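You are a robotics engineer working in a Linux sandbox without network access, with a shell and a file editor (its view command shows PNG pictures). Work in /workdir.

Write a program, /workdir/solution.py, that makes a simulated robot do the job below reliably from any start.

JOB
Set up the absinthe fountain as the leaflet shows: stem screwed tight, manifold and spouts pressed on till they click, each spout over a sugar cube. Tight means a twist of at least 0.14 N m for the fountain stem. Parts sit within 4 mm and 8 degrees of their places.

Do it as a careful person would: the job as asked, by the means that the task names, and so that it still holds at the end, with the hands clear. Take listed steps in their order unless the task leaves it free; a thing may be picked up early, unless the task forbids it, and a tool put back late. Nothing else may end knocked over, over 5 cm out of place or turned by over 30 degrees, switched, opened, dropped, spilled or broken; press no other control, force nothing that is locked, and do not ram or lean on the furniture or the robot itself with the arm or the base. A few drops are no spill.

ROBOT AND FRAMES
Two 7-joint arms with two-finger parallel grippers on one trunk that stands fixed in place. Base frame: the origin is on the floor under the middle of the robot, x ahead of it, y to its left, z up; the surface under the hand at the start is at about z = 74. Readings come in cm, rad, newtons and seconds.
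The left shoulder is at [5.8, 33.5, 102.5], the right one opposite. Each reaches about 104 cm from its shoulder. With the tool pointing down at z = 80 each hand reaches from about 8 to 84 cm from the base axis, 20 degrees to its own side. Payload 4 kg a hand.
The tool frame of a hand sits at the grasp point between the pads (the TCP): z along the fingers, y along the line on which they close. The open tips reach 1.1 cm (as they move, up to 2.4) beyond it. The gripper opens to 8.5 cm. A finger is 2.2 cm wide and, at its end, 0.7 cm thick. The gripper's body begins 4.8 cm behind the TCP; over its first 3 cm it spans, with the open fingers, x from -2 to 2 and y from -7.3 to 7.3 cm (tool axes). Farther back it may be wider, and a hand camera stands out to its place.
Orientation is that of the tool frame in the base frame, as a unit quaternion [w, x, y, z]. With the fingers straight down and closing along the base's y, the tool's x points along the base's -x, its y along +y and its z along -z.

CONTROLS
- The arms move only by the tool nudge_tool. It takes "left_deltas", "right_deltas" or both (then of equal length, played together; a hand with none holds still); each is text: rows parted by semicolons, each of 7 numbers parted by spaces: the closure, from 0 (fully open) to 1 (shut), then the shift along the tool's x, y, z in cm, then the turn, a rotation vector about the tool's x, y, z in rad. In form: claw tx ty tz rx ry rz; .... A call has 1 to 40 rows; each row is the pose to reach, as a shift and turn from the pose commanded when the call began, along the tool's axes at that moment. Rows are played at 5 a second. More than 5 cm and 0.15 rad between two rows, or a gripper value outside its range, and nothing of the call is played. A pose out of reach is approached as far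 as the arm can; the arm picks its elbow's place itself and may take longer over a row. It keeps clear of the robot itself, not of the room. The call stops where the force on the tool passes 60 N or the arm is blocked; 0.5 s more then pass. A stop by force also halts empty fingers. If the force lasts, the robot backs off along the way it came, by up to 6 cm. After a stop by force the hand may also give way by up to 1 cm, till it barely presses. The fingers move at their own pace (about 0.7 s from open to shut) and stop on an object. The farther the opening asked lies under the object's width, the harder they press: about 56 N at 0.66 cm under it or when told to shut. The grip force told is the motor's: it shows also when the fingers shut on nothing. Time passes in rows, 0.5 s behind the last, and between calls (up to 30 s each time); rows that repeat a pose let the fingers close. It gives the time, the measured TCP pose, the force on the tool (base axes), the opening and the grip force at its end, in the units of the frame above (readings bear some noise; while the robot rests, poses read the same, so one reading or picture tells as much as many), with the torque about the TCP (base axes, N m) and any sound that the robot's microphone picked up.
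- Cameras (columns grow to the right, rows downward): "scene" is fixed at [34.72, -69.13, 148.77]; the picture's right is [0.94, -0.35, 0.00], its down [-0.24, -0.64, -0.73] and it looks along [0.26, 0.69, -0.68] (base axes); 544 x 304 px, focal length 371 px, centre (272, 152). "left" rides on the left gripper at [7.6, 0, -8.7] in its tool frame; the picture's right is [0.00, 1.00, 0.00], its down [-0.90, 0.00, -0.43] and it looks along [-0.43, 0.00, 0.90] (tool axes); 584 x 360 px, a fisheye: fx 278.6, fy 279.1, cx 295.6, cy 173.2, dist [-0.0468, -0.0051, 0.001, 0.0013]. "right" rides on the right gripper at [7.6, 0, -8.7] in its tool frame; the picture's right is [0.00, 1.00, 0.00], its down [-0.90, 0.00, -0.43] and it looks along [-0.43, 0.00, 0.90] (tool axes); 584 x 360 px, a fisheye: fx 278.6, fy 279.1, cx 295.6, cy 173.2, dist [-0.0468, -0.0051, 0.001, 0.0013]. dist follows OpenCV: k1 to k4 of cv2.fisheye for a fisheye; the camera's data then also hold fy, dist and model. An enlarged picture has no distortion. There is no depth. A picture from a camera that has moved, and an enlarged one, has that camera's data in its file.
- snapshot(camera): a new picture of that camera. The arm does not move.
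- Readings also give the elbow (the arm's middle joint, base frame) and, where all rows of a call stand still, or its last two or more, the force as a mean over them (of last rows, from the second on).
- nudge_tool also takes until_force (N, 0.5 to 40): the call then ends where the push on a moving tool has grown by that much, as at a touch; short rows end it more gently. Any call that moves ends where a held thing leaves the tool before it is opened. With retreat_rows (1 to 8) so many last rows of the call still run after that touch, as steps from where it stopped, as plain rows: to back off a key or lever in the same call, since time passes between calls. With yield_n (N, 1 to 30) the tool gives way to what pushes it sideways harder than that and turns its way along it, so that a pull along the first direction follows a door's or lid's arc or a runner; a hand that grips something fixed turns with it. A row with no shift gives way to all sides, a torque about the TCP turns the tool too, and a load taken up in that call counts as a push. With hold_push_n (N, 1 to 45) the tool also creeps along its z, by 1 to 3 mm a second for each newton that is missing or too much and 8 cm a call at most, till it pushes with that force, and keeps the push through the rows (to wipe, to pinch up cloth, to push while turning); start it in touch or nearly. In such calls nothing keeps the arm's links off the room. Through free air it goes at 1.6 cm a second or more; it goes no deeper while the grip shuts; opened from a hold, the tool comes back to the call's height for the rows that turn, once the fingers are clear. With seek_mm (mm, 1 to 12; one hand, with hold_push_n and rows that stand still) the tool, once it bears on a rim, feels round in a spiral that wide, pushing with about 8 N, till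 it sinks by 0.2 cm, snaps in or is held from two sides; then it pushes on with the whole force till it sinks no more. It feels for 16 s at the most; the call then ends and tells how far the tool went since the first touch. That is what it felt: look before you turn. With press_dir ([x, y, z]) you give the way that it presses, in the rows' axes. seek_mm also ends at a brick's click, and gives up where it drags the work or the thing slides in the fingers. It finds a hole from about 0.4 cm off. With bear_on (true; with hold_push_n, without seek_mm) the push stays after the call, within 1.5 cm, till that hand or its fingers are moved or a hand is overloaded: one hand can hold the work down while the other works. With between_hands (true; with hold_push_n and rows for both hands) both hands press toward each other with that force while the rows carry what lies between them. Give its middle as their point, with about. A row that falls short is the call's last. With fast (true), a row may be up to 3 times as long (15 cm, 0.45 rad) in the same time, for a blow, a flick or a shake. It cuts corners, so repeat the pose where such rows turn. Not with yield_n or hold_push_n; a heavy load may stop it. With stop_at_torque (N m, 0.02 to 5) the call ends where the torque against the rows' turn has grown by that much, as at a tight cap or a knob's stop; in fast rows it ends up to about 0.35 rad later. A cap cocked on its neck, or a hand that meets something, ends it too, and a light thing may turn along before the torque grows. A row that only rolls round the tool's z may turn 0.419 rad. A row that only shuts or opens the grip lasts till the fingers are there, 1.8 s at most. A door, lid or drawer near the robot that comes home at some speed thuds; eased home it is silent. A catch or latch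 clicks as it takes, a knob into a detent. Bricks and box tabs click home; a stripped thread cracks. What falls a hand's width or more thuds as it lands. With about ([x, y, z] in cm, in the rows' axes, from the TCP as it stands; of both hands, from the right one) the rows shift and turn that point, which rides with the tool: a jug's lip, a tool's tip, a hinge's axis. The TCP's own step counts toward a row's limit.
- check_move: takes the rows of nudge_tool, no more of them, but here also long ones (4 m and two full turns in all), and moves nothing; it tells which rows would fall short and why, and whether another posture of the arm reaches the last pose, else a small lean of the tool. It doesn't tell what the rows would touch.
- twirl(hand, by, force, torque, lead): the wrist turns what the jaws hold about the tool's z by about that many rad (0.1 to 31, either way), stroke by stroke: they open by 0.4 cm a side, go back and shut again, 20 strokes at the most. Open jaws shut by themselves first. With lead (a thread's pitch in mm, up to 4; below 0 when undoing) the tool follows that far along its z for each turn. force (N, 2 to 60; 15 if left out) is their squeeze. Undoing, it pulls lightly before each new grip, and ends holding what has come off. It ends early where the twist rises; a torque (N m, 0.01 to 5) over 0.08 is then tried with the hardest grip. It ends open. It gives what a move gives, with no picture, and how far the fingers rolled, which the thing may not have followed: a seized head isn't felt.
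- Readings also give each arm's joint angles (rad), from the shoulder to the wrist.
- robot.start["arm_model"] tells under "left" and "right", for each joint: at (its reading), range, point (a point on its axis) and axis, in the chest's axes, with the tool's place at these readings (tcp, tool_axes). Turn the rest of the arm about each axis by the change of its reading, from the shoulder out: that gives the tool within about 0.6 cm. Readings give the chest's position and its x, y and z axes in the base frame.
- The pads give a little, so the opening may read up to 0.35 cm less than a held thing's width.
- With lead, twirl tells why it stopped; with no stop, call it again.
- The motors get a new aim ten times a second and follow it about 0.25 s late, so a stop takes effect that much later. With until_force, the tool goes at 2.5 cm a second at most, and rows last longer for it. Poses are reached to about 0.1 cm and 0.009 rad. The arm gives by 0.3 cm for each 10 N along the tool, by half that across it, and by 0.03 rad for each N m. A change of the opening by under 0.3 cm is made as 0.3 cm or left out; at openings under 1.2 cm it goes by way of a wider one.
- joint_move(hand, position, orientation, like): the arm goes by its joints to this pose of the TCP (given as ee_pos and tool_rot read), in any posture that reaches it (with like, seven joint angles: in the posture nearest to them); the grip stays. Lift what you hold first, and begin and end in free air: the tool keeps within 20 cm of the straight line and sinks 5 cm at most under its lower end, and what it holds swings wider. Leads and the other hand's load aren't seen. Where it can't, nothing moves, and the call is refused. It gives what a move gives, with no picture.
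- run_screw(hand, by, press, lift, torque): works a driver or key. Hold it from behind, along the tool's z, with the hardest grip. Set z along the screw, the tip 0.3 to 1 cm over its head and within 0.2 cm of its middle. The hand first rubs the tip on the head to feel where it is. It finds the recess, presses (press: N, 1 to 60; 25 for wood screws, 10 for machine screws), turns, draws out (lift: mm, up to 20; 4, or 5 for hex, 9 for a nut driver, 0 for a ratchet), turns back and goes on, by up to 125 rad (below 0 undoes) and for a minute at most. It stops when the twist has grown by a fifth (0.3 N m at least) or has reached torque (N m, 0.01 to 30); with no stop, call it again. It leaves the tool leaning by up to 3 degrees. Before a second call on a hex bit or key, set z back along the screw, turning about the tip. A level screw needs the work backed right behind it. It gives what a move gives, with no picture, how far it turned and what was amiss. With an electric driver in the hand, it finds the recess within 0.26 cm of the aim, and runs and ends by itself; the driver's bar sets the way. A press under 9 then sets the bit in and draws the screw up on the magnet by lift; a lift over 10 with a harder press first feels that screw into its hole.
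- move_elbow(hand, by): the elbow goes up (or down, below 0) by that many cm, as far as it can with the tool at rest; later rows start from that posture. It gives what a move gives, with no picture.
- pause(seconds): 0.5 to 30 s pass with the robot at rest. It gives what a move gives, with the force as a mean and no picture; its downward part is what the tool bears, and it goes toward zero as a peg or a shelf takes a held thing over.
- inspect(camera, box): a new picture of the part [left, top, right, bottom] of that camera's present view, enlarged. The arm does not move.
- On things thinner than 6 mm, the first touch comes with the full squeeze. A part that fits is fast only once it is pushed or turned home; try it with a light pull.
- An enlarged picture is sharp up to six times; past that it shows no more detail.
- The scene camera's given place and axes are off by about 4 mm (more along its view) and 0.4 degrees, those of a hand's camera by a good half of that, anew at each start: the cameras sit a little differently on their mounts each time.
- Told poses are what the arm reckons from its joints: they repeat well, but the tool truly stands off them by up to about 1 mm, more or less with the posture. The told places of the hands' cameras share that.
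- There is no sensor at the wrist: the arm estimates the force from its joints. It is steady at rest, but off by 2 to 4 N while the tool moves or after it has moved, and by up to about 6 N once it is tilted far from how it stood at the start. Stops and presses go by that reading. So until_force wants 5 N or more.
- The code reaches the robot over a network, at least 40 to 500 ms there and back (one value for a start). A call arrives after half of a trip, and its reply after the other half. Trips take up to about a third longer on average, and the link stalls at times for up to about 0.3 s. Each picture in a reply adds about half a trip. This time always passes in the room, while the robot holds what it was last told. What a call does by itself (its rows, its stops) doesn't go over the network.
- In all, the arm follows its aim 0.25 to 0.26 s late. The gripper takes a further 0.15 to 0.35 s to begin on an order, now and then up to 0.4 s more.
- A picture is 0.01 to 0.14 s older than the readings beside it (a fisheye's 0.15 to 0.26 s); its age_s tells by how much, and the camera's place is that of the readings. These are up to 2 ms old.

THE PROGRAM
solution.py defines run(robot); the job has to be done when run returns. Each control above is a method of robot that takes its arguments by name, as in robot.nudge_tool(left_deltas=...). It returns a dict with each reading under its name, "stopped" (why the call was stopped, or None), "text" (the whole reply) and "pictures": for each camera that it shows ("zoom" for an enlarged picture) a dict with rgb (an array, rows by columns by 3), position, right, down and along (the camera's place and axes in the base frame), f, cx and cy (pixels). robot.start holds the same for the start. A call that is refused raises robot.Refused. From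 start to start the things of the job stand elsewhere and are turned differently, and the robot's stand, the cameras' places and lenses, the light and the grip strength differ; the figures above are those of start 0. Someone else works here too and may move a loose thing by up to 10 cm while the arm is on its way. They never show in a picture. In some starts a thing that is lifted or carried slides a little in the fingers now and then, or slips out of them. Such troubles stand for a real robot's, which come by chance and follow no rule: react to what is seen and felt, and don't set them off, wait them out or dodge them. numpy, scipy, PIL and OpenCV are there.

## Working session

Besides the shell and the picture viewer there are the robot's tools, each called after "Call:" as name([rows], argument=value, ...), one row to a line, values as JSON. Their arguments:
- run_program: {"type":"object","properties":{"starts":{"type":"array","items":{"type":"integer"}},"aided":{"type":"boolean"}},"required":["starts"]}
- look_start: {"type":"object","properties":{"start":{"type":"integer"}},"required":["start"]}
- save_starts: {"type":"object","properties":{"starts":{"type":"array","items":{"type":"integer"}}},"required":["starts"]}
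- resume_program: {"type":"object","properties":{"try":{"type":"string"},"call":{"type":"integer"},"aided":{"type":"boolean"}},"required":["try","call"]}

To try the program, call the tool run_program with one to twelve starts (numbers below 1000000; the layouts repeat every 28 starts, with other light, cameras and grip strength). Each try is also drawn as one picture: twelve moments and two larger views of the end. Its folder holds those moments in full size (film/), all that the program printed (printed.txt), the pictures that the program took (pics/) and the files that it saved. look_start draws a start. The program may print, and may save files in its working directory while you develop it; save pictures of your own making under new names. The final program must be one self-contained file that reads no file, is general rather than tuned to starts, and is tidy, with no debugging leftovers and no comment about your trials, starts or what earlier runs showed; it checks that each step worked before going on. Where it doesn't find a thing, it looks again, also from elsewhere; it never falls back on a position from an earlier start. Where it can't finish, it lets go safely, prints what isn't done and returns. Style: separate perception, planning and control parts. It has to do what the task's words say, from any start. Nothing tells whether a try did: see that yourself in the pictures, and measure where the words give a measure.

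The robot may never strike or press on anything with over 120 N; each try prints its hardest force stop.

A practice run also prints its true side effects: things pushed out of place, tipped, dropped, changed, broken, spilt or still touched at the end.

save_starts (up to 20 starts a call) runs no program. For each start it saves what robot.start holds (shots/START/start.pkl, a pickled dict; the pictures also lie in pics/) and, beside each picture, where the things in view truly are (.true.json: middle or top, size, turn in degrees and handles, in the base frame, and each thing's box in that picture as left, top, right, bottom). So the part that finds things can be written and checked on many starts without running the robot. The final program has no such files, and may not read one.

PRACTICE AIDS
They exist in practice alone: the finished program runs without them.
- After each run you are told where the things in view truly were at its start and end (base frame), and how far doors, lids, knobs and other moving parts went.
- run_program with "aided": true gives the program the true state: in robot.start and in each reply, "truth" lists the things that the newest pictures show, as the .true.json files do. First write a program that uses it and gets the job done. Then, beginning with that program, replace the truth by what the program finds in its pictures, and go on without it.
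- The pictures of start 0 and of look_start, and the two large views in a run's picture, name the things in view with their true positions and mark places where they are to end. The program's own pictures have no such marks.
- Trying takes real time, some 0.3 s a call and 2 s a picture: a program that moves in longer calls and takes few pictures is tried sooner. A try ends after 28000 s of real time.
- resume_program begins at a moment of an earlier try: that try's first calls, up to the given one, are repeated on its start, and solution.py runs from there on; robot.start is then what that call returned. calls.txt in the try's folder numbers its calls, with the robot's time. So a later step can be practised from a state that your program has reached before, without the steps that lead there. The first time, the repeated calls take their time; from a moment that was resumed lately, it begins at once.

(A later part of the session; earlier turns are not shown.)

```bash
cd /workdir; cat src/30_plan.py src/35_grasps.py
```

```text
# ----------------------------------------------------------------- planning

FULL_GAP = 8.5
BACK, RISE = 8.0, 6.0
LEANS = (0, 0.26, 0.52, 0.7)


def tip_reach(gap):
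    """How far the fingertips stand beyond the TCP at an opening."""
    return np.interp(gap, [0, 2, 4, 6, 7.5, FULL_GAP], [2.45, 2.46, 2.28, 1.93, 1.5, 1.13])


def hand_balls(gap):
    """Balls (x, y, z, radius) in the tool frame that cover the hand."""
    tip, half = tip_reach(gap), gap / 2
    finger = [(x, half + out, tip - back, radius) for x in (-0.65, 0, 0.65)
              for out, back, radius in ((0.35, 0.4, 0.45), (0.65, 1.2, 0.7))]
    finger += [(0, half + 0.6, tip - 2.4, 1.15), (0, half + 0.8, tip - 3.8, 1.4), (0, half + 1.9, tip - 5.2, 1.4),
               (0, half * 0.55 + 3.6, -5.8, 1.6), (0, half * 0.25 + 4.9, -7.9, 1.8)]
    body = [(0, 0, -6.6, 2.2), (0, 0, -10.0, 3.9), (8.0, 0, -9.8, 2.2), (5.0, 0, -11.5, 1.8), (-4.2, 0, -10.0, 2.8)]
    body += [(5.6, y, -15.4, 2.6) for y in (-2.6, 0, 2.6)] + [(0, 0, -back, 4.8) for back in (14, 18, 22, 26, 31)]
    return np.array(finger + [(x, -y, z, r) for x, y, z, r in finger] + body)


def shells(balls):
    """Points all round each ball."""
    return balls[:, None, :3] + balls[:, None, 3:] * unit(np.array(list(itertools.product((-1, 0, 1), repeat=3))))


def finger_shells(gap):
    """Points round the parts of the hand that its own camera sees; the space between the pads stays free."""
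    balls = hand_balls(gap)
    balls = balls[balls[:, 2] > -7]
    points, side = shells(balls), np.sign(balls[:, 1:2])
    points[..., 1] += side * np.maximum(0, gap / 2 - side * points[..., 1])
    return points


class Kinematics:
    """An arm as shoulder, elbow and wrist, solved with the elbow up."""

    def __init__(self, model, chest):
        points, axes = np.array(model['point']), np.array(model['axis'])
        corners = np.array([points[1], points[3], points[5], model['tcp']])
        links = np.diff(corners, axis=0)
        self.shoulder = np.array(chest) + [points[0, 0], points[0, 1], points[1, 2]]
        self.lengths = np.linalg.norm(links, axis=1)
        self.signs = np.ones(7)
        self.signs[0] = np.sign(axes[0, 2])
        self.signs[2::2] = np.sign(np.sum(axes[2::2] * links, axis=1))
        self.limits = np.array(model['range']) + [0.12, -0.12]
        self.flange = np.eye(4)
        self.flange[:3, :3] = np.round(self.forward(model['at'])[0][:3, :3].T @ np.array(model['tool_axes']).T)

    def forward(self, joints):
        """The tool's pose and the places of shoulder, elbow and wrist."""
        q = self.signs * joints
        pose, places = shift(*self.shoulder), []
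        for k, length in enumerate(self.lengths):
            places.append(pose[:3, 3])
            pose = pose @ turn(z=q[2 * k]) @ turn(y=q[2 * k + 1]) @ shift(z=length)
        return pose @ turn(z=q[6]) @ self.flange, np.array(places)

    def span(self, bend):
        upper, fore, _ = self.lengths
        return np.sqrt(upper ** 2 + fore ** 2 + 2 * upper * fore * np.cos(bend))

    def wrist(self, pose):
        return pose[:3, 3] - self.lengths[2] * pose[:3, 2] - self.shoulder

    def solve(self, pose):
        """The joint angles for a tool pose, or None where it is out of reach."""
        upper, fore, _ = self.lengths
        wrist = self.wrist(pose)
        cosine = (wrist @ wrist - upper ** 2 - fore ** 2) / (2 * upper * fore)
        if abs(cosine) >= 1:
            return None
        bend, swing = np.arccos(cosine), np.arctan2(wrist[1], wrist[0])
        lean = np.arctan2(np.hypot(*wrist[:2]), wrist[2]) - np.arctan2(fore * np.sin(bend), upper + fore * cosine)
        rest = (turn(z=swing) @ turn(y=lean + bend)).T @ pose @ self.flange.T
        for flip in (1, -1):
            joints = self.signs * [swing, lean, 0, bend, np.arctan2(flip * rest[1, 2], flip * rest[0, 2]),
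                                   flip * np.arccos(np.clip(rest[2, 2], -1, 1)),
                                   np.arctan2(flip * rest[2, 1], -flip * rest[2, 0])]
            if abs(joints[4]) < 2.0 and np.all((joints > self.limits[:, 0]) & (joints < self.limits[:, 1])):
                return joints
        return None

    def shifted(self, joints, way):
        """The posture with the tool shifted by `way`, and drawn in as far as the reach asks."""
        pose = shift(*way) @ self.forward(joints)[0]
        wrist = self.wrist(pose)
        room = np.sqrt(max(self.span(0.4) ** 2 - wrist[2] ** 2, 1.0))
        pose[:2, 3] -= wrist[:2] * max(0.0, 1 - room / np.hypot(*wrist[:2]))
        posture = self.solve(pose)
        return posture if posture is not None and np.abs(posture - joints).max() < 1.5 else None

    def balls(self, joints, gap, load=None):
        """Balls in the base frame that cover arm, hand and load (points in the tool frame)."""
        pose, (shoulder, elbow, wrist) = self.forward(joints)
        balls = hand_balls(gap)
        if load is not None:
            balls = np.vstack([balls, np.c_[load, np.full(len(load), 0.3)]])
        links = np.vstack([np.linspace(shoulder, elbow, 6)[2:], np.linspace(elbow, wrist, 5)])
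        return np.vstack([np.c_[apply(pose, balls[:, :3]), balls[:, 3]], np.c_[links, np.full(len(links), 5.5)]])


class Space:
    """What a hand has to keep clear of: things, the other arm and the table."""

    def __init__(self, things, balls=None, floor=TABLE):
        self.tree = cKDTree(np.vstack([[[0, 0, 0]]] + [thing.surface() for thing in things]))
        self.balls, self.floor = balls, floor

    def with_balls(self, balls):
        other = copy.copy(self)
        other.balls = balls
        return other

    def gaps(self, balls):
        """The room round each ball, the table left aside."""
        room = self.tree.query(balls[:, :3], distance_upper_bound=15)[0].clip(max=15) - balls[:, 3]
        if self.balls is not None:
            apart = np.linalg.norm(balls[:, None, :3] - self.balls[:, :3], axis=2) - self.balls[:, 3]
            room = np.minimum(room, apart.min(axis=1) - balls[:, 3])
        return room

    def clearance(self, balls):
        return min(self.gaps(balls).min(), (balls[:, 2] - balls[:, 3]).min() - self.floor)

    def hides(self, eye, point, spare):
        """Whether a thing stands in the line of sight, up to `spare` before its end."""
        ray = np.linspace(eye, point - unit(point - eye) * spare, 25)
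        return self.gaps(np.c_[ray, np.zeros(len(ray))]).min() < 1.5


def plan_route(arm, start, goal, space, gap, load):
    """The postures to pass on the way to `goal`, each reached by a straight joint move."""
    def room(joints):
        return space.clearance(arm.balls(joints, gap, load))

    ends = [(arm.forward(q)[0][:3, 3], room(q)) for q in (start, goal)]

    def passable(a, b):
        path = np.linspace(a, b, 4 + int(np.abs((b - a) * [4, 4, 2, 3, 1.5, 2, 1]).sum() * 5))
        places = np.array([arm.forward(q)[0][:3, 3] for q in path])
        if places[:, 2].min() < min(places[0, 2], places[-1, 2]) - 3.0:
            return False
        if np.linalg.norm(places - np.linspace(places[0], places[-1], len(path)), axis=1).max() > 14:
            return False
        return all(room(q) >= min([3.0] + [free - 0.3 + 0.2 * np.linalg.norm(place - end) for end, free in ends])
                   for q, place in zip(path, places))

    def detours():
        """Stops on the way, each as a share of the way and a shift from there: none, overhead ones, then any."""
        yield []
        for height, shares in itertools.product((4, 8, 14, 22, 30), ((0.5,), (0, 1), (0, 0.5, 1), (0, 0.25, 0.5, 0.75, 1))):
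            yield [(share, height * UP) for share in shares]
        for ways in np.random.default_rng(0).normal((0, 0, 10), 8, (300, 3, 3)):
            yield zip((0, 0.5, 1), ways)

    for detour in detours():
        stops = [arm.shifted(start + share * (goal - start), way) for share, way in detour]
        route = [start] + [stop for stop in stops if stop is not None] + [goal]
        if all(passable(a, b) for a, b in itertools.pairwise(route)):
            return route[1:]
    return None


def plan_view(arm, joints, point, height, space, gap, load=None):
    """A tool pose that looks down on `point` from `height` above it, or None."""
    out = unit((point - arm.shoulder) * [1, 1, 0])
    options = []
    for lean, yaw in itertools.product((0.2, 0.4, 0.6, 0.0, -0.25), around(12)):
        tool = shift(*point) @ turn(*np.cross(out, UP) * lean) @ turn(z=yaw) @ DOWN @ shift(z=-height / np.cos(lean))
        posture = arm.solve(tool)
        if posture is not None and posture[3] > 0.4 and space.clearance(arm.balls(posture, gap, load)) > 2:
            hidden = space.hides(apply(tool, CAMERA_MOUNT[:3, 3]), point, 9)
            options.append((abs(lean - 0.15) * 6 + abs(posture[6]) + 0.2 * np.abs(posture - joints).max() + 4 * hidden, tool))
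    return min(options, key=lambda option: option[0])[1] if options else None


def plan_lookout(arm, tool, point, space, gap, load):
    """A pose near `tool` from which the camera sees `point` past the load."""
    outward, axis = unit(tool[:3, 0] * [1, 1, 0]), shift(*point)
    for margin, back, rise, yaw, aside in itertools.product((1.2, 0), (6, 3, 0), (RISE, RISE + 4), (0, 0.6, -0.6),
                                                            (0, 3.5, -3.5)):
        way = rise * UP - back * outward + aside * np.cross(UP, outward)
        lookout = axis @ turn(z=yaw) @ shift(*way) @ inverse(axis) @ tool
        posture = arm.solve(lookout)
        sightline = np.linspace(CAMERA_MOUNT[:3, 3], apply(inverse(lookout), point), 40)
        if (posture is not None and cKDTree(load).query(sightline)[0].min() > margin
                and space.clearance(arm.balls(posture, gap, load)) > 2):
            return lookout
    return lifted(tool, RISE)


@dataclass(eq=False)
class Grasp:
    """A way to hold a thing: `pose` is the tool's in the thing's frame."""
    pose: np.ndarray
    width: float
    squeeze: float
    opening: float
    cost: float
    fits: bool


def pinches(frame, width, depth, pitches, squeeze=1.0, spare=2.0, cost=0.0, fits=True):
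    """Grasps that close along the y of `frame`, their tips `depth` beyond its origin, each leaning by a pitch."""
    return [Grasp(frame @ turn(y=pitch) @ shift(z=depth - tip_reach(width)), width, squeeze,
                  min(FULL_GAP, width + spare), cost + 3 * abs(pitch), fits and abs(pitch) < 0.55) for pitch in pitches]


def touches(frames, gap):
    """Ways to set the fingertips, `gap` apart, on the origin of each frame; leaning, they touch with their corners."""
    return [Grasp(frame @ turn(y=pitch) @ shift(1.1 * bool(pitch), 0, -tip_reach(gap)), gap, 0, gap, 5 * pitch, True)
            for frame in frames for pitch in LEANS[:3]]


def from_above(height, yaw=0.0):
    return shift(z=height) @ turn(z=yaw) @ DOWN


def from_aside(height, width, depth, pitches=LEANS[:3], yaws=(0,), **options):
    """Grasps across a thing's axis, with the camera toward its foot or its top; they serve to turn it upright."""
    return [grasp for yaw, roll in itertools.product(yaws, (0, np.pi)) for grasp in pinches(
        shift(z=height) @ turn(z=yaw) @ turn(y=np.pi / 2) @ turn(z=roll), width, depth, pitches, fits=False, **options)]


def from_below(height, width, depth):
    return pinches(shift(z=height), width, depth, LEANS[:3], fits=False)


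def spout_grasps():
    """By the head from above, best with the nozzle toward the camera; from the flanks as it lies."""
    grasps = []
    for yaw in (0, np.pi):
        grasps += pinches(shift(x=0.45) @ from_above(0.8, yaw), 1.4, 0.42, (0, 0.17, -0.17), spare=1.4,
                          cost=0.0 if yaw else 2.0)
        for side, pitch in itertools.product((1, -1), LEANS[:3]):
            flank = turn(x=side * np.pi / 2) @ turn(z=yaw)
            across = flank @ turn(z=np.pi / 2)
            depth = (0.6 - 1.1 * np.sin(pitch)) / np.cos(pitch)
            lead = (across @ turn(y=pitch))[2, 2]
            grasps += pinches(shift(VALVE_OFFSET, 0, 1.18) @ flank, 2.53, depth, [pitch], fits=False)
            grasps += pinches(shift(3.045, 0, 0.1 + lead) @ across, 7.49, depth, [pitch], cost=1.0, fits=False)
    return grasps


def seal_grasps():
    """By the wall, which keeps the ring round; one that lies on its side may be squashed to turn it."""
    return (pinches(shift(y=1.8) @ from_above(2.75), 1.1, 0.55, LEANS[:3], squeeze=0.45, spare=1.2)
            + pinches(shift(0, 1.6, 0.25), 0.8, 0.6, LEANS[:3], squeeze=0.45, spare=1.3, fits=False)
            + from_aside(1.3, 2.6, 1.1, [0], squeeze=0.3, spare=3.6, cost=4.0))


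GRASPS = {
    STEM: pinches(from_above(10.95), 2.76, 2.1, [0]) + [
        grasp for depth, cost in ((1.3, 0), (0.85, 0.5), (0.6, 1))
        for grasp in from_aside(5.4, 2.6, depth, spare=2.4, cost=cost)],
    GLASS: pinches(from_above(8.5), 5.6, 1.6, LEANS, squeeze=0.5) + from_aside(3.2, 3.3, 1.0, squeeze=0.6, spare=3.0),
    GRILLE: pinches(from_above(1.3), 5.72, 0.6, LEANS) + from_below(0.9, 5.72, 0.3),
    CUBE: (pinches(from_above(1.0), 1.6, 0.65, [0], 0.35, 1.0)
           + pinches(from_above(1.15), 1.6, 0.45, LEANS[1:3], 0.35, 1.0)),
    MANIFOLD: ([grasp for yaw in around(24)[:12] for grasp in pinches(from_above(4.2, yaw), 4.78, 1.1, LEANS[:3])]
               + from_aside(4.2, 4.78, 1.0, (-0.26, 0, 0.26), [np.pi / 2]) + from_below(2.9, 4.78, 0.9)),
    SPOUT: spout_grasps(),
    SEAL: seal_grasps(),
    GLOBE: pinches(from_above(10.4), 5.64, 0.7, LEANS, squeeze=0.5),
    LID: pinches(from_above(3.25), 1.8, 0.8, LEANS) + from_aside(0.95, 5.8, 1.0, (-0.52, -0.26, 0.26, 0.52)),
}
TOUCHES = {
    MANIFOLD: touches([from_above(5.0, yaw) for yaw in around(12)[:6]], 3.75),
    SPOUT: touches([shift(x=0.45) @ from_above(1.26, yaw) for yaw in (0, np.pi)], 0.0),
    SEAL: touches([from_above(3.0)], 2.9),
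}


@dataclass(eq=False)
class Stance:
    """An arm with a grasp on a thing at `pose`."""
    cost: float
    arm: Kinematics
    grasp: Grasp
    pose: np.ndarray

    @property
    def tool(self):
        return self.pose @ self.grasp.pose


def poses_alike(kind, pose):
    """The poses in which a thing looks and sits as in this one."""
    return [pose @ turn(z=angle) for angle in around(round(2 * np.pi / kind.period) if kind.period else 24)]


def strain(arm, tool, grasp, space):
    """How awkward it is to come to a tool pose and to lift from it; infinite where it can't be done."""
    tips = [(x, side * (grasp.width / 2 + y), tip_reach(grasp.width)) for x in (-1.1, 1.1) for y in (0, 0.7) for side in (-1, 1)]
    if tool[2, 2] > (0.4 if tool[2, 3] > TABLE + 12 else -0.6) or apply(tool, tips)[:, 2].min() < TABLE + 0.1:
        return np.inf
    postures = []
    for pose in (lifted(tool, RISE), tool, tool @ shift(z=-BACK)):
        postures.append(arm.solve(pose))
        if postures[-1] is None or np.abs(postures[-1] - postures[0]).max() > 1.0:
            return np.inf
    balls = arm.balls(postures[1], grasp.opening)
    if (balls[:, 2] - balls[:, 3]).min() < TABLE - 0.05:
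        return np.inf
    ways = [0 * UP, 2 * UP, RISE * UP, *np.outer((-2, -5, -BACK), tool[:3, 2])]
    room = space.gaps(np.vstack([balls + [*way, 0] for way in ways])).min()
    if room < 0.05:
        return np.inf
    hidden = space.hides(apply(tool @ shift(z=-BACK), CAMERA_MOUNT[:3, 3]), apply(tool, [0, 0, 2]), 7)
    bend = min(posture[3] for posture in postures)
    return 1.5 * max(0, 1.8 - room) + 5 * max(0, 0.6 - bend) + 0.15 * abs(postures[1][6]) + hidden


def stances(holds, kind, pose, space):
    """The best stance on a thing at `pose` for each (arm, grasp) that has one."""
    found = {}
    for arm, grasp in holds:
        best = min((Stance(grasp.cost + strain(arm, alike @ grasp.pose, grasp, space), arm, grasp, alike)
                    for alike in poses_alike(kind, pose)), key=lambda stance: stance.cost)
        if best.cost < np.inf:
            found[arm, grasp] = best
    return found


def plan_meeting(kind, give, take, space):
    """Where one arm holds a thing out for the other to take: both their stances, or None.

    A thing held from its side is offered upright, one held from below with its top toward the other hand.
    """
    heading = give.grasp.pose[:3, 2]
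    if give.arm is take.arm or heading[2] < -0.6:
        return None
    attitudes = [turn(z=-np.arctan2(heading[1], heading[0]))]
    if heading[2] > 0.6:
        attitudes = [turn(y=np.pi / 2) @ turn(z=spin) for spin in around(4)]
    side = np.sign(give.arm.shoulder[1])
    options = []
    for z, x, y, forward, attitude in itertools.product((16, 22, 28), (40, 48), (0, -10, 10, -20), (0.2, 0.7), attitudes):
        pose = shift(x, y, TABLE + z) @ turn(z=side * (forward - np.pi / 2)) @ attitude
        postures = [give.arm.solve(pose @ give.grasp.pose @ shift(z=-back)) for back in (0, BACK)]
        if any(posture is None for posture in postures) or np.abs(postures[0] - postures[1]).max() > 1:
            continue
        balls = give.arm.balls(postures[0], give.grasp.width, apply(inverse(give.grasp.pose), kind.surface[::5]))
        if min(space.clearance(balls), space.clearance(give.arm.balls(postures[1], give.grasp.opening))) < 4:
            continue
        beside = space.with_balls(give.arm.balls(postures[0], give.grasp.width))
        for taken in stances([(take.arm, take.grasp)], kind, pose, beside).values():
            options.append((Stance(0, give.arm, give.grasp, pose), taken))
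        if len(options) > 3:
            break
    return min(options, key=lambda pair: pair[1].cost, default=None)


@dataclass
class Transfer:
    """A pick and a placing, with a handover between them if `meeting` is given."""
    pick: Stance
    place: Stance
    meeting: tuple = None
    final: bool = True


def join(kind, picks, places, space):
    """The easiest transfer from one of the picks to one of the places, or None."""
    pairs = sorted(itertools.product(picks.values(), places.values()), key=lambda pair: pair[0].cost + pair[1].cost)
    for pick, place in pairs:
        if pick.arm is place.arm and pick.grasp is place.grasp:
            return Transfer(pick, place)
    for pick, place in pairs:
        meeting = plan_meeting(kind, pick, place, space)
        if meeting:
            return Transfer(pick, place, meeting)
    return None


def free_poses(kind, rest, space):
    """Poses in which a thing rests on the table with room all round; the handiest first."""
    spots = np.array([(x, y, TABLE + 1, kind.radius) for x in range(36, 68, 4) for y in range(-32, 44, 4)], float)
    room = space.gaps(spots)
    order = np.argsort(0.1 * np.hypot(spots[:, 0] - 42, spots[:, 1]) - room.clip(max=5))
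    yaws = around(6) if kind.period or abs(rest[2, 2]) < 0.9 else [0]
    return [shift(*spots[k, :2], TABLE) @ turn(z=yaw) @ rest for k in order if room[k] > 1.5 for yaw in yaws][:90]


def plan_setting_aside(arm, grasp, kind, space):
    """A stance in which an arm can put what it holds on the table."""
    for rest in [*kind.rests, shift(z=-kind.surface[:, 2].min())]:
        for pose in free_poses(kind, rest, space)[:30]:
            for stance in stances([(arm, grasp)], kind, pose, space).values():
                return stance
    raise Trouble(f'there is no room to put the {kind.name} down')


def plan_transfer(arms, thing, goal, space, misgivings):
    """The next transfer that brings a thing to `goal`: there itself, or to a place on the table on the way.

    `misgivings` counts how often each (arm, grasp) has been tried in vain.
    """
    kind = thing.kind
    holds = list(itertools.product(arms, GRASPS[kind]))
    picks = stances(holds, kind, thing.pose, space)
    places = stances([hold for hold in holds if hold[1].fits], kind, goal, space)
    if not picks:
        raise Lost(thing, f'no hand gets at the {kind.name}')
    if not places:
        raise Trouble(f'no hand gets at the place of the {kind.name}')
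    for hold, stance in [*picks.items(), *places.items()]:
        stance.cost += 0.4 * misgivings[hold] ** 2
    transfer = join(kind, picks, places, space)
    if transfer:
        return transfer
    for rest in sorted(kind.rests, key=lambda rest: -rest[2, :3] @ thing.pose[2, :3]):
        for pose in free_poses(kind, rest, space):
            puts = stances(picks, kind, pose, space)
            if puts and join(kind, stances(holds, kind, pose, space), places, space):
                hold = min(puts, key=lambda hold: picks[hold].cost + puts[hold].cost)
                return Transfer(picks[hold], puts[hold], final=False)
    raise Trouble(f'there is no way to bring the {kind.name} to its place')
```

```bash
cd /workdir; cat src/40_control.py src/45_place.py
```

```text
# ------------------------------------------------------------------ control

class Hand:
    """One arm with its gripper and its camera."""

    def __init__(self, robot, side, readings):
        self.robot, self.side, self.readings = robot, side, readings
        self.arm = Kinematics(robot.start['arm_model'][side], robot.start['chest position'])
        self.outward = np.sign(self.arm.shoulder[1])
        self.home = shift(33, 46 * self.outward, TABLE + 32) @ turn(z=0.9 * self.outward) @ DOWN
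        self.aim = self.pose
        self.claw = float(np.clip(1 - self.gap / FULL_GAP, 0, 1))
        self.mount_error, self.calibrated = np.eye(4), False
        self.held = self.hold = self.grasp = None
        self.clicked = False

    def read(self, name):
        return np.array(self.readings[f'{self.side}_{name}'], float)

    @property
    def pose(self):
        w, x, y, z = self.read('tool_rot')
        pose = shift(*self.read('ee_pos'))
        pose[:3, :3] = Rotation.from_quat([x, y, z, w]).as_matrix()
        return pose

    @property
    def gap(self):
        return float(self.read('finger_gap'))

    @property
    def joints(self):
        return self.read('joint angles')

    @property
    def force(self):
        return self.read('contact_force')

    def load(self):
        """Points of the held thing in the tool frame."""
        return None if self.held is None else apply(self.hold, self.held.kind.surface[::5])

    def tool_for(self, pose):
        """The tool pose that puts the held thing at `pose`."""
        return pose @ inverse(self.hold)

    def balls(self):
        return self.arm.balls(self.joints, self.gap, self.load())

    def feels(self, grasp):
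        """Whether the fingers are closed on something as wide as the grasp expects."""
        return abs(self.gap - grasp.width) < 0.55 and self.read('gripper_force') > 1.5

    def call(self, control, **arguments):
        try:
            reply = getattr(self.robot, control)(**arguments)
        except self.robot.Refused as refusal:
            raise Refusal(f'{control} was refused: {refusal}') from None
        self.readings.update(reply)
        self.clicked |= 'snap' in str(reply.get('heard'))
        if self.held is not None:
            thing = self.held
            thing.pose = self.pose @ self.hold
            if not self.feels(self.grasp):
                self.held, self.aim = None, self.pose
                raise Lost(thing, f'the {thing.kind.name} slipped out of the {self.side} hand')
        return reply

    def play(self, poses, **options):
        """Plays tool poses as rows, and keeps track of the commanded pose."""
        steps = [inverse(self.aim) @ pose for pose in poses]
        rows = [[self.claw, *step[:3, 3], *rotation_vector(step)] for step in steps]
        text = '; '.join(' '.join(f'{value:.4f}' for value in row) for row in rows)
        reply = self.call('nudge_tool', **{f'{self.side}_deltas': text}, **options)
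        self.aim = poses[-1] if not reply['stopped'] and distance(self.pose, poses[-1]) < 2.2 else self.pose
        return reply

    def line(self, target, step=2.0, **options):
        """Moves the tool straight toward a pose, and tells whether nothing stopped it."""
        way = inverse(self.aim) @ target
        spin = rotation_vector(way)
        count = int(min(40, 1 + max(np.linalg.norm(way[:3, 3]) / step, np.linalg.norm(spin) / 0.1)))
        poses = [self.aim @ shift(*way[:3, 3] * share) @ turn(*spin * share) for share in np.arange(1, count + 1) / count]
        return not self.play(poses, **options)['stopped']

    def move(self, target, step=2.0, **options):
        if not self.line(target, step, **options) or distance(self.pose, target) > 0.5:
            raise Trouble(f'the {self.side} hand did not get where it should')

    def grip(self, gap, sink=0.0):
        self.claw = float(np.clip(1 - gap / FULL_GAP, 0, 1))
        self.play([lifted(self.aim, -depth) for depth in (np.linspace(0, sink, 7) if sink else [0])])

    def take(self, thing, grasp):
        """Closes the fingers on a thing."""
        self.grip(grasp.width - grasp.squeeze)
        if not self.feels(grasp):
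            self.grip(grasp.opening)
            raise Lost(thing, f'the {self.side} fingers did not close on the {thing.kind.name}')
        self.held, self.hold, self.grasp = thing, inverse(self.pose) @ thing.pose, grasp

    def release(self):
        """Lets go; a finger in the seal's bore comes free of the rubber by sliding a little deeper."""
        depth, self.held = 0.4 * (self.held.kind is SEAL and self.grasp.fits), None
        self.grip(self.grasp.opening, depth)

    def withdraw(self, target):
        """Moves out to a pose; fingers that come off something can end the first try early."""
        if not self.line(target):
            self.line(target)

    def back_off(self):
        self.withdraw(self.aim @ shift(z=-BACK))

    def swing(self, joints, pose=None, splits=2):
        """Moves by the joints to a posture; a move that is refused is split in two."""
        pose = self.arm.forward(joints)[0] if pose is None else pose
        x, y, z, w = Rotation.from_matrix(pose[:3, :3]).as_quat().tolist()
        try:
            reply = self.call('joint_move', hand=self.side, position=pose[:3, 3].tolist(),
                              orientation=[w, x, y, z], like=joints.tolist())
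        except Refusal:
            if not splits:
                raise
            self.swing((self.joints + joints) / 2, None, splits - 1)
            self.swing(joints, pose, splits - 1)
            return
        self.aim = self.pose if reply['stopped'] else pose
        if reply['stopped']:
            raise Trouble(f'the {self.side} arm was stopped on its way: {reply["stopped"]}')

    def travel(self, target, space):
        """Goes to a tool pose by a way that is clear."""
        goal = self.arm.solve(target)
        route = None if goal is None else plan_route(self.arm, self.joints, goal, space, self.gap, self.load())
        if route is None:
            raise Trouble(f'the {self.side} arm finds no clear way')
        for stop in route[:-1]:
            self.swing(stop)
        self.swing(goal, target)

    def approach(self, target):
        """Moves toward a pose, and tells whether it got there without meeting anything."""
        return self.line(target, step=0.5, until_force=9) or distance(self.pose, target) < 0.2

    def touch_down(self, target):
        """Lowers the tool gently toward a pose, till it touches."""
        self.line(target, step=0.15, until_force=6)

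    def press(self, limit, leeway=0.6):
        """Presses down till a click or till the force is at its limit; then eases off.

        The tool gives way sideways, and stops when it is led aside by more than `leeway`.
        """
        free, start = self.force, self.pose
        self.touch_down(lifted(self.aim, -2.0))
        for _ in range(18):
            x, y, push = self.force - free
            if self.clicked or push > limit or np.linalg.norm((self.pose - start)[:2, 3]) > leeway:
                break
            self.play([shift(0.015 * x, 0.015 * y, -min(0.4, 0.03 * (limit + 4 - push))) @ self.aim] * 3)
        self.line(self.pose, step=0.4)

    def twirl(self, torque, lead):
        """Turns what stands between the fingers for some strokes, and tells whether the twist rose to `torque`."""
        reply = self.call('twirl', hand=self.side, by=25, force=20, torque=torque, lead=lead)
        self.aim = self.pose
        return 'rose to the torque' in str(reply['stopped'])

    def view(self, picture, covers):
        fingers = apply(self.pose, finger_shells(self.gap))
        return View(picture, self.pose, self.mount_error, np.vstack([fingers, shells(covers)]))

    def snapshot(self, covers):
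        return self.view(self.call('snapshot', camera=self.side)['pictures'][self.side], covers)

    def inspect(self, point, radius, covers):
        """An enlarged view of what lies within `radius` of a point."""
        lens = Lens(self.robot.start['pictures'][self.side], self.pose @ CAMERA_MOUNT)
        half = np.clip(lens.focal[0] * radius / np.linalg.norm(point - lens.eye), 30, 170)
        centre = lens.project(point).clip(half, lens.size - 1 - half)
        box = np.r_[centre - half, centre + half].round().astype(int).tolist()
        return self.view(self.call('inspect', camera=self.side, box=box)['pictures']['zoom'], covers)


# ------------------------------------------------- looking round the workplace

STOCK = {LEAFLET: 1, BASE: 1, BLOCK: 1, SEAL: 1, SPOUT: 2, GLOBE: 1, GLASS: 2, STEM: 1, MANIFOLD: 1,
         GRILLE: 2, LID: 1, CUBE: 2}
HIDDEN_BY_FINGERS = (CUBE,)  # Gripped, these show no sides; they are taken to sit midway between the pads.
TABLE_LOW, TABLE_HIGH = np.array([22.0, -56.0]), np.array([104.0, 74.0])
SURVEYS = [[(x, y) for y, way in ((48, 1), (21, -1), (-33, 1), (-6, -1)) for x in (44, 62, 79)[::way]],
           [(x, y) for y, way in ((58, 1), (34, -1), (10, 1), (-40, 1), (-16, -1)) for x in (38, 54, 72)[::way]]]


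class Workplace:
    """The things on the table as far as they are known, and the looking that keeps this true."""

    def __init__(self, hands):
        self.hands, self.things, self.surveys = hands, [], itertools.cycle(SURVEYS)

    def other(self, hand):
        return self.hands[hand is self.hands[0]]

    def nearest_hands(self, point):
        return sorted(self.hands, key=lambda hand: np.linalg.norm(point - hand.arm.shoulder))

    def loose(self, kind):
        return [thing for thing in self.things if thing.kind is kind and not thing.fitted]

    def space(self, hand=None, without=None):
        """What is in a hand's way; till the leaflet is found, that is all up to its height."""
        apart = [without] + [each.held for each in self.hands]
        return Space([thing for thing in self.things if thing not in apart], hand and self.other(hand).balls(),
                     TABLE if self.loose(LEAFLET) else TABLE + 25)

    def park(self, hand):
        if distance(hand.pose, hand.home) > 1:
            hand.travel(hand.home, self.space(hand))

    def go(self, hand, tool):
        self.park(self.other(hand))
        hand.travel(tool, self.space(hand))

    def covers(self, hand, point, thing=None):
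        """Balls round what the hands put between a camera and a point, but for the thing looked at."""
        eye = apply(hand.pose, CAMERA_MOUNT[:3, 3])
        other = self.other(hand)
        balls = other.arm.balls(other.joints, other.gap)
        if hand.held not in (None, thing):
            points = hand.held.surface()[::3]
            balls = np.vstack([balls, np.c_[points, np.full(len(points), 0.7)]])
        return balls[np.linalg.norm(balls[:, :3] - eye, axis=1) < np.linalg.norm(point - eye) + 0.5]

    def look_down(self, hand, point, height):
        """Takes a hand to where it looks down on a point, and tells whether there is such a place."""
        tool = plan_view(hand.arm, hand.joints, point, height, self.space(), hand.gap, hand.load())
        if tool is not None:
            self.go(hand, tool)
        return tool is not None

    def overview(self, points, low=TABLE_LOW, high=TABLE_HIGH):
        """Views from above on some points of the table, put together."""
        views = []
        for point in np.c_[points, np.full(len(points), TABLE)]:
            for height, hand in itertools.product((29.5, 37), self.nearest_hands(point)):
                if self.look_down(hand, point, height):
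                    views.append(hand.snapshot(self.covers(hand, point)))
                    break
        if not views:
            raise Trouble('no hand gets a view of the table')
        return Overview(views, np.maximum(low, TABLE_LOW), np.minimum(high, TABLE_HIGH), bool(self.things))

    def overviews(self, near):
        """Ever more overviews: round a point if one is given, then of the whole table."""
        for angles in () if near is None else (around(4), around(4) + np.pi / 4):
            points = near[:2] + 10 * np.c_[np.cos(angles), np.sin(angles)]
            yield self.overview(points.clip((38, -42), (82, 62)), near[:2] - 26, near[:2] + 26)
        for _ in SURVEYS:
            yield self.overview(next(self.surveys))

    def missing(self):
        counts = {kind: count - sum(thing.kind is kind for thing in self.things) for kind, count in STOCK.items()}
        return {kind: count for kind, count in counts.items() if count}

    def take_stock(self, near=None):
        """Looks till all things are found, or till there is nowhere else to look from."""
        for overview in self.overviews(near):
            for kinds in ([LEAFLET], [BASE], [BLOCK], STOCK):
                wanted = {kind: count for kind, count in self.missing().items() if kind in kinds}
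                self.things += overview.identify(wanted, self.things)
            if not self.missing():
                break

    def doubt_loose_parts(self):
        """Has all parts on the table looked for and told apart afresh."""
        for hand in self.hands:
            self.park(hand)
        for thing in self.things:
            thing.missed |= thing.kind in GRASPS and not thing.fitted and all(thing is not hand.held for hand in self.hands)

    def close_up(self, hand, thing, point, radius=None):
        return hand.inspect(point, radius or thing.kind.radius + 1.5, self.covers(hand, point, thing))

    def sight(self, hand, thing, doubt, point=None, radius=None):
        """Measures a thing's pose in an enlarged view of it, or of its part round `point`."""
        point = thing.middle if point is None else point
        pose, score = fit(thing.kind, thing.pose, [self.close_up(hand, thing, point, radius)], doubt, shift(*point))
        if score < thing.kind.least_score:
            raise Lost(thing, f'the {thing.kind.name} is not where it was')
        return pose

    def sight_loose(self, hand, thing):
        """Measures the pose of a thing on the table; after a fall it may lie aslant or the other way up."""
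        kind, flat = thing.kind, resting_doubt(thing, 0.45)
        if not thing.upset:
            return self.sight(hand, thing, flat)
        poses = [thing.pose]
        if abs(thing.pose[2, 2]) > 0.99 and any(rest[2, 2] < -0.99 for rest in kind.rests):
            poses.append(thing.pose @ shift(*kind.middle) @ turn(x=np.pi) @ shift(*-kind.middle))
        view, doubts = self.close_up(hand, thing, thing.middle), [flat, [0.35, 0.35, 0.2, 0.12, 0.12, flat[5]]]
        pose, score = max((fit_sparingly(kind, pose, [view], doubts, shift(*thing.middle), 0.07) for pose in poses),
                          key=lambda found: found[1])
        if score < kind.least_score * (1 if tilt_of(pose) < 0.5 else 0.8):
            raise Lost(thing, f'the {kind.name} is not where it was')
        return pose

    def sight_between_fingers(self, hand, thing):
        """Corrects the pose of a resting thing that the fingers stand round."""
        view = self.close_up(hand, thing, thing.middle)
        pose, score = fit(thing.kind, thing.pose, [view], resting_doubt(thing, 0.14))
        if score > judge(thing.kind, thing.pose, [view])[0]:
            thing.pose = pose

    def sight_offered(self, hand, thing):
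        """Measures the pose of what the other hand holds out."""
        doubts = [0.25, 0.25, 0, 0, 0, 0], [0.3, 0.3, 0.1, 0.02, 0.02, 0]
        view = self.close_up(hand, thing, thing.middle)
        pose, score = fit_sparingly(thing.kind, thing.pose, [view], doubts, thing.pose @ shift(*thing.kind.middle))
        if score < 0.6 * thing.kind.least_score:
            raise Trouble(f'the {thing.kind.name} does not show where it is held out')
        return pose

    def sight_held(self, hand, wary=False):
        """Measures how the held thing sits between the fingers, and tells whether that is about as it was gripped.

        If `wary`, as in front of other parts, it takes a clear change to overrule the last measurement.
        """
        thing = hand.held
        spin, roll = 0.015 * bool(thing.kind.period), 0.03 if thing.kind is SEAL else 0.012
        doubts = np.array([[0.1, 0.05, 0, 0, 0, spin], [0.2, 0.04, 0.18, roll, 0.06, spin]])
        if thing.kind in HIDDEN_BY_FINGERS:
            doubts[:, 1::2] = 0
        view = self.close_up(hand, thing, thing.middle)
        pose, score = fit_sparingly(thing.kind, thing.pose, [view], doubts, hand.pose @ shift(z=1.5))
        change = np.linalg.norm(apply(pose, thing.kind.surface) - thing.surface(), axis=1).max()
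        gain = score - judge(thing.kind, thing.pose, [view])[0]
        if (change > 0.16 and gain > 0.12) if wary else gain > 0.01:
            thing.pose, hand.hold = pose, inverse(hand.pose) @ pose
        return score > 0.6 * thing.kind.least_score and tilt_of(hand.hold @ hand.grasp.pose) < 0.3

    def viewpoints(self, thing):
        """Hands that look at a thing: first from where they are, then from other places."""
        yield from [hand for hand in self.hands if np.linalg.norm(hand.pose[:3, 3] - thing.top) < 14]
        for height, hand in itertools.product((9, 16), self.nearest_hands(thing.top)):
            if self.look_down(hand, thing.top, height):
                yield hand

    def sightings(self, thing, support=None):
        """The poses in which a fitted thing shows from one viewpoint after another.

        With a `support`, that is measured in the same view, and the thing is taken to lie flat on it.
        """
        spin = 0.04 * bool(thing.kind.period)
        doubts = [[0.25, 0.25, 0, 0, 0, spin], [0.3, 0.3, 0.35, 0.05, 0.05, spin], [0.5, 0.5, 0.6, 0.2, 0.2, spin]]
        for hand in itertools.islice(self.viewpoints(thing), 3):
            view = self.close_up(hand, support or thing, thing.top)
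            if support:
                pose, score = fit(support.kind, support.pose, [view], resting_doubt(support, 0.25))
                if score > support.kind.least_score:
                    thing.pose, support.pose = pose @ inverse(support.pose) @ thing.pose, pose
            pose, score = fit_sparingly(thing.kind, thing.pose, [view], doubts[:1] if support else doubts, shift(*thing.top))
            if score > thing.kind.least_score:
                yield pose

    def calibrate(self, hand, misgivings):
        """Finds how a hand's camera sits on its mount, by looking at one upright round thing from all round."""
        def awkwardness(thing):
            return abs(np.hypot(*(thing.middle - hand.arm.shoulder)[:2]) - 48) + 50 * misgivings[thing.kind]

        thing = min((thing for kind in (GRILLE, SEAL, LID, MANIFOLD) for thing in self.loose(kind)
                     if tilt_of(thing.pose) < 0.1), key=awkwardness, default=None)
        if thing is None:
            raise Trouble('there is nothing to calibrate the cameras on')
        misgivings[thing.kind] += 1
        x, y, _ = thing.top - hand.arm.shoulder
        hand.mount_error, views = np.eye(4), []
        self.park(self.other(hand))
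        for k, (back, aside) in enumerate([(9, 0), (23, 7), (9, 0), (23, -7)] * 2):
            for more in (0, 4, 8):
                yaw = np.arctan2(y, x) + hand.outward * (0.4 + k * np.pi / 4)
                tool = shift(*thing.top) @ turn(z=yaw) @ DOWN @ shift(0, aside, -back - more)
                posture = hand.arm.solve(tool)
                if posture is not None and self.space(hand).clearance(hand.arm.balls(posture, hand.gap)) > 2:
                    self.go(hand, tool)
                    views.append(self.close_up(hand, thing, thing.middle))
                    break
        hand.mount_error, hand.calibrated = estimate_mount_error(views, thing), True
        misgivings.clear()
```

```bash
cd /workdir; cat src/50_job.py
```

```text
# ------------------------------------------------------------------ the job

@dataclass(eq=False)
class Seat:
    """Where a part belongs: at `place` on the part of the seat `support`.

    Put on lightly it stands `proud` above that; put on off centre by more than `play`, `rim` above it.
    The seat's `thing` is `firm` once it needs no more pressing, `seen` if it was seen to sit,
    and `done` once there is no more to do about it.
    """
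    kind: Kind
    support: 'Seat'
    place: np.ndarray
    rim: float
    proud: float = 0.0
    play: float = 0.1
    thing: Thing = None
    firm: bool = False
    seen: bool = False
    done: bool = False

    @property
    def goal(self):
        """The part's pose: on its support as that was last seen, and square with the base."""
        if self.support is None:
            return self.thing.pose
        pose = self.support.goal @ self.place
        pose[:3, 3] = apply(self.support.thing.pose, self.place[:3, 3])
        return pose

    @property
    def fast(self):
        """Whether the part would not come off again without pulling the fountain along."""
        return self.firm and self.kind in (STEM, *PRESS_LIMITS)

    def holds(self, pose):
        """Whether a part seen at this pose sits in the seat."""
        off = inverse(self.goal) @ pose
        x, y, z = apply(off, self.kind.middle) - self.kind.middle
        return (np.hypot(x, y) < (0.25 if self.kind is CUBE else 0.55) and abs(z) < min(0.4, self.rim / 2)
                and tilt_of(off) < 0.09 and (self.kind is CUBE or abs(yaw_of(off)) < 0.12))


def leaflet_steps(base):
    """The seats in the order in which the leaflet fills them."""
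    stem = Seat(STEM, base, shift(z=1.8), 1.2, 0.4)
    glasses = [Seat(GLASS, base, shift(side * RING_OFFSET, 0, 1.2), 0.6) for side in (1, -1)]
    grilles = [Seat(GRILLE, glass, shift(z=8.1), 0.7) for glass in glasses]
    cubes = [Seat(CUBE, grille, shift(z=0.75), 0.9) for grille in grilles]
    manifold = Seat(MANIFOLD, stem, shift(z=11.05), 1.35, 0.15)
    socket = shift(SOCKET_OFFSET, 0, SOCKET_TOP + 0.05)
    spouts = [Seat(SPOUT, manifold, turn(z=yaw) @ socket, 1.45, 0.2, 0.07) for yaw in (0, np.pi)]
    seal = Seat(SEAL, manifold, shift(z=2.55), 2.45, 1.55, 0.055)
    globe = Seat(GLOBE, seal, shift(z=1.25), 1.75)
    lid = Seat(LID, globe, shift(z=10.2), 0.8)
    return [stem, *glasses, *grilles, *cubes, manifold, *spouts, seal, globe, lid]


SEARCH_SPIRAL = [0.6 * np.sqrt(k) * np.array([np.cos(2.4 * k), np.sin(2.4 * k)]) for k in range(40)]
TIGHTENING_TORQUE, THREAD_LEAD = 0.25, 1.25
PRESS_LIMITS = {MANIFOLD: 56, SPOUT: 45, SEAL: 34}
PUSH_LIMITS = {SPOUT: 26, SEAL: 19}
MOST_SETBACKS = 10


class Job:
    def __init__(self, robot):
        readings = dict(robot.start)
        self.hands = [Hand(robot, side, readings) for side in ('left', 'right')]
        self.by_arm = {hand.arm: hand for hand in self.hands}
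        self.place = Workplace(self.hands)
        self.base = Seat(BASE, None, np.eye(4), 0)
        self.seats = leaflet_steps(self.base)
        self.misgivings = Counter()

    # Moving parts about

    def close_in(self, hand, thing, grasp):
        tool = thing.pose @ grasp.pose
        hand.move(tool @ shift(z=-0.6 * BACK))
        if not hand.approach(tool):
            raise Lost(thing, f'the {hand.side} hand met something on its way to the {thing.kind.name}')

    def pick(self, hand, thing, stance):
        thing.pose, grasp = stance.pose, stance.grasp
        hand.grip(grasp.opening)
        self.place.go(hand, stance.tool @ shift(z=-BACK))
        thing.pose = self.place.sight_loose(hand, thing)
        if np.linalg.norm(thing.pose[2, :3] - stance.pose[2, :3]) > 0.15:
            raise Trouble(f'the {thing.kind.name} lies otherwise than it seemed')
        self.close_in(hand, thing, grasp)
        self.place.sight_between_fingers(hand, thing)
        hand.take(thing, grasp)
        if thing.kind in HIDDEN_BY_FINGERS:
            hand.hold = shift(y=-(hand.hold @ grasp.pose)[1, 3]) @ hand.hold
        else:
            self.place.sight_between_fingers(hand, thing)
            hand.hold = inverse(hand.pose) @ thing.pose
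        hand.move(lifted(hand.aim, RISE), step=1.5)

    def put_down(self, hand, stance):
        """Sets the held thing down on the table."""
        self.place.go(hand, lifted(hand.tool_for(stance.pose), RISE))
        self.place.sight_held(hand)
        tool = hand.tool_for(stance.pose)
        if hand.approach(lifted(tool, 0.8)):
            hand.touch_down(lifted(tool, -0.15))
        hand.held.pose = stance.pose
        hand.release()
        hand.back_off()

    def hand_over(self, give, take):
        giver, taker = self.by_arm[give.arm], self.by_arm[take.arm]
        thing = giver.held
        self.place.go(giver, giver.tool_for(give.pose))
        self.place.sight_held(giver)
        giver.move(giver.tool_for(give.pose))
        taker.grip(take.grasp.opening)
        taker.travel(take.tool @ shift(z=-BACK), self.place.space(taker))
        offered = Thing(thing.kind, thing.pose @ inverse(give.pose) @ take.pose)
        offered.pose = self.place.sight_offered(taker, offered)
        self.close_in(taker, offered, take.grasp)
        taker.take(offered, take.grasp)
        taker.held = thing
        giver.release()
        giver.back_off()
        self.place.sight_held(taker)
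        self.place.park(giver)
        return taker

    def bring(self, seat):
        """Gets a part into a hand that can fit it; returns the hand and its stance at the seat."""
        thing = min(self.place.loose(seat.kind), key=lambda thing: distance(thing.pose, seat.goal), default=None)
        if thing is None:
            self.place.take_stock()
            raise Trouble(f'a {seat.kind.name} had to be looked for again')
        for _ in range(3):
            transfer = plan_transfer(list(self.by_arm), thing, seat.goal, self.place.space(without=thing), self.misgivings)
            self.misgivings.update({(stance.arm, stance.grasp) for stance in (transfer.pick, transfer.place)})
            hand = self.by_arm[transfer.pick.arm]
            self.pick(hand, thing, transfer.pick)
            if transfer.meeting:
                hand = self.hand_over(*transfer.meeting)
            if transfer.final:
                return hand, transfer.place
            self.put_down(hand, transfer.place)
        raise Trouble(f'the {thing.kind.name} does not get to its place')

    # Fitting

    def move_base(self, pose):
        """Takes it that the base, with all that is on it, stands at `pose`."""
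        change, self.base.thing.pose = pose @ inverse(self.base.thing.pose), pose
        for seat in self.seats:
            if seat.thing:
                seat.thing.pose = seat.goal if seat.seen else change @ seat.thing.pose

    def sight_support(self, hand, seat, tool):
        """Looks past the held part at what it is to be put on."""
        place, base, support, point = self.place, self.base.thing, seat.support.thing, seat.goal[:3, 3]
        place.go(hand, plan_lookout(hand.arm, tool, point, place.space(hand), hand.gap, hand.load()))
        if seat.kind in (STEM, MANIFOLD):
            pose = place.sight(hand, base, [0.35, 0.35, 0, 0, 0, 0.02])
            self.move_base(pose if support is base else base.pose @ turn(z=yaw_of(pose) - yaw_of(base.pose)))
        if support is base:
            self.move_base(place.sight(hand, base, [0.25, 0.25, 0, 0, 0, 0], point, 6.5))
        else:
            support.pose = place.sight(hand, support, resting_doubt(support, 0.25), support.top, 5.5)

    def push_in(self, hand, seat, tool, usual_touch):
        """Tells whether the held part has found its seat, and pushes it on if it fits tightly."""
        entered = height_over(hand.pose, tool) < (seat.proud + seat.rim) / 2
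        if seat.kind is SEAL and (entered or hand.pose[2, 3] < usual_touch - 0.12):
            # Rubber hardly sinks in by itself; pushed while on the rim, it turns and leads the tool aside.
            hand.press(PUSH_LIMITS[SEAL], 0.2)
            deep = hand.pose[2, 3] < max(usual_touch, tool[2, 3] + seat.rim) - 0.7
            return deep and self.place.sight_held(hand, wary=True) and tilt_of(hand.held.pose) < 0.12
        if entered and seat.kind is SPOUT:
            hand.press(PUSH_LIMITS[SPOUT])
        return entered

    def insert(self, hand, seat, spin):
        """Lowers the held part into its seat, and tells how high it stands; off the rim it tries again close by."""
        hand.move(lifted(hand.tool_for(seat.goal @ spin), RISE))
        hand.clicked, touches = False, []
        for offset in SEARCH_SPIRAL:
            if not self.place.sight_held(hand, wary=bool(touches)):
                raise Trouble(f'the {seat.kind.name} has turned between the fingers')
            tool = shift(*seat.play * offset) @ hand.tool_for(seat.goal @ spin)
            if not hand.approach(lifted(tool, seat.rim + 0.6)):
                raise Trouble(f'something is in the way of the {seat.kind.name}')
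            hand.touch_down(lifted(tool, -0.2))
            if height_over(hand.pose, tool) > seat.rim + 0.3:
                hand.touch_down(lifted(tool, -0.2))
            usual_touch = np.median(touches[-5:] or [hand.pose[2, 3]])
            touches.append(hand.pose[2, 3])
            if self.push_in(hand, seat, tool, usual_touch):
                return max(0, height_over(hand.pose, tool))
            hand.withdraw(lifted(tool, seat.rim + 0.6))
        raise Trouble(f'the {seat.kind.name} does not go into its place')

    def screw(self, hand, seat, tool):
        """Turns the stem down its thread till it is tight."""
        hand.move(lifted(tool, seat.proud), step=0.5)
        for _ in range(3):
            if hand.twirl(TIGHTENING_TORQUE, THREAD_LEAD):
                return True
        return False

    def put_on(self, seat):
        hand, stance = self.bring(seat)
        thing, spin = hand.held, inverse(seat.goal) @ stance.pose
        self.sight_support(hand, seat, stance.tool)
        height = self.insert(hand, seat, spin)
        hand.release()
        thing.pose = lifted(seat.goal, height)
        if seat.kind is STEM and not self.screw(hand, seat, seat.goal @ spin @ stance.grasp.pose):
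            raise Trouble('the stem does not get tight')
        thing.fitted, seat.thing, seat.firm = True, thing, hand.clicked or seat.kind not in PRESS_LIMITS
        if seat.firm:
            thing.pose = seat.goal
        hand.back_off()

    def press_home(self, seat):
        """Presses a part home with the fingertips."""
        thing = seat.thing
        options = stances(itertools.product(self.by_arm, TOUCHES[seat.kind]), seat.kind, thing.pose,
                          self.place.space(without=thing))
        if not options:
            raise Trouble(f'no hand can press on the {seat.kind.name}')
        hold, stance = min(options.items(), key=lambda option: option[1].cost + self.misgivings[option[0]]
                           + 0.02 * distance(self.by_arm[option[1].arm].pose, option[1].tool))
        self.misgivings[hold] += 1
        hand = self.by_arm[stance.arm]
        hand.grip(stance.grasp.opening)
        self.place.go(hand, lifted(stance.tool, RISE))
        x, y, _ = (self.place.sight(hand, thing, [0.2, 0.2, 0.15, 0, 0, 0]) - thing.pose)[:3, 3]
        hand.move(shift(x, y, 1.0) @ stance.tool)
        hand.clicked = False
        hand.press(PRESS_LIMITS[seat.kind])
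        height = max(0, height_over(thing.pose, seat.goal) + height_over(hand.pose, stance.tool))
        seat.firm = hand.clicked or seat.kind is SEAL and height < 0.35
        thing.pose = lifted(seat.goal, 0 if seat.firm else height)
        hand.withdraw(lifted(hand.aim, RISE))

    def vacate(self, seat):
        """Takes it that a seat's part, and all that stood on it, is loose again."""
        for above in self.seats:
            if above.support is seat and above.thing:
                above.thing.missed = True
                self.vacate(above)
        seat.thing.fitted = seat.firm = seat.seen = seat.done = False
        seat.thing = None

    def look_over(self, seat):
        """Notes whether a part is seen to sit in its place; returns the pose it was last seen in, if any."""
        pose, seat.seen = None, False
        for pose in self.place.sightings(seat.thing, seat.support.thing if seat.kind is CUBE else None):
            seat.seen = seat.holds(pose)
            if seat.seen:
                break
        return pose

    def verify(self, seat):
        """Makes sure by sight that a part sits in its place; if not, it counts as loose again unless it is fast."""
        thing, pose = seat.thing, self.look_over(seat)
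        if seat.seen or seat.fast:
            return
        if pose is None:
            raise Lost(thing, f'the {thing.kind.name} does not show in its place')
        self.vacate(seat)
        thing.pose = pose
        raise Trouble(f'the {thing.kind.name} does not sit as it should')

    def fill(self, seat):
        if seat.thing is None:
            self.put_on(seat)
        for _ in range(3):
            if not seat.firm:
                self.press_home(seat)
        self.verify(seat)
        seat.done = True
        self.misgivings.clear()

    # Getting ready, at the start and after a setback

    def get_clear(self, hand):
        """Takes a hand away from what it is close to."""
        if self.place.space(hand).clearance(hand.balls()) < 2.5:
            hand.withdraw(lifted(hand.aim, RISE) if hand.held else hand.aim @ shift(z=-BACK))

    def set_aside(self, hand):
        self.put_down(hand, plan_setting_aside(hand.arm, hand.grasp, hand.held.kind, self.place.space()))

    def find_fountain(self):
        """Looks again for the base, and for the parts on it that were missed."""
        base = self.base.thing
        loose = [thing for thing in self.place.things if not thing.fitted and not thing.missed]
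        found = next((thing for overview in self.place.overviews(base.middle)
                      for thing in overview.identify({BASE: 1}, loose)), None)
        if found is None:
            raise Trouble('the base is not to be found')
        self.move_base(max(poses_alike(BASE, found.pose), key=lambda pose: pose[:3, 0] @ base.pose[:3, 0]))
        base.missed = False
        for seat in self.seats:
            if seat.thing and seat.thing.missed:
                if next(self.place.sightings(seat.thing), None) is None:
                    self.vacate(seat)
                else:
                    seat.thing.missed = False

    def get_ready(self, afresh):
        """Sees to it that the hands are clear and empty, all things are known and the cameras are calibrated."""
        place = self.place
        for hand in sorted(self.hands, key=lambda hand: hand.held is not None):
            self.get_clear(hand)
            if hand.held is None:
                hand.grip(FULL_GAP)
        if afresh:
            place.doubt_loose_parts()
        if any(thing.missed and thing.fitted for thing in place.things):
            self.find_fountain()
        missed = [thing for thing in place.things if thing.missed]
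        place.things = [thing for thing in place.things if not thing.missed]
        if missed or self.base.thing is None:
            place.take_stock(missed[0].middle if len(missed) == 1 else None)
        for hand in self.hands:
            if hand.held:
                self.set_aside(hand)
        if self.base.thing is None:
            if not place.loose(BASE):
                raise Trouble('the base is not to be found')
            self.base.thing = place.loose(BASE)[0]
            self.base.thing.fitted = True
        for hand in self.hands:
            if not hand.calibrated:
                place.calibrate(hand, self.misgivings)

    # The whole

    def work(self):
        """Fills the seats that are open, and at last looks whether each spout is over its cube."""
        for seat in self.seats:
            if not seat.done:
                self.fill(seat)
        for seat in self.seats:
            if seat.kind in (CUBE, SPOUT):
                self.look_over(seat)

    def finish(self):
        for hand in sorted(self.hands, key=lambda hand: hand.held is not None):
            with contextlib.suppress(Trouble):
                self.get_clear(hand)
                if hand.held:
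                    self.set_aside(hand)
                self.place.park(hand)
        for seat in self.seats:
            if not seat.done:
                print(f'Not done: a {seat.kind.name} is not in its place.')
            elif not seat.firm:
                print(f'Not done: a {seat.kind.name} is on but did not go home.')
            elif not seat.seen:
                print(f'Not sure: a {seat.kind.name} is on but was not seen to sit in its place.')

    def run(self):
        setbacks, in_a_row = Counter(), 0
        try:
            while in_a_row < MOST_SETBACKS:
                try:
                    self.get_ready(afresh=in_a_row % 4 == 3)
                    self.work()
                    break
                except Trouble as trouble:
                    print(f'Setback: {trouble}.')
                    step = sum(seat.done for seat in self.seats)
                    in_a_row = setbacks[step] = setbacks[step] + 1
        finally:
            self.finish()


def run(robot):
    Job(robot).run()
```

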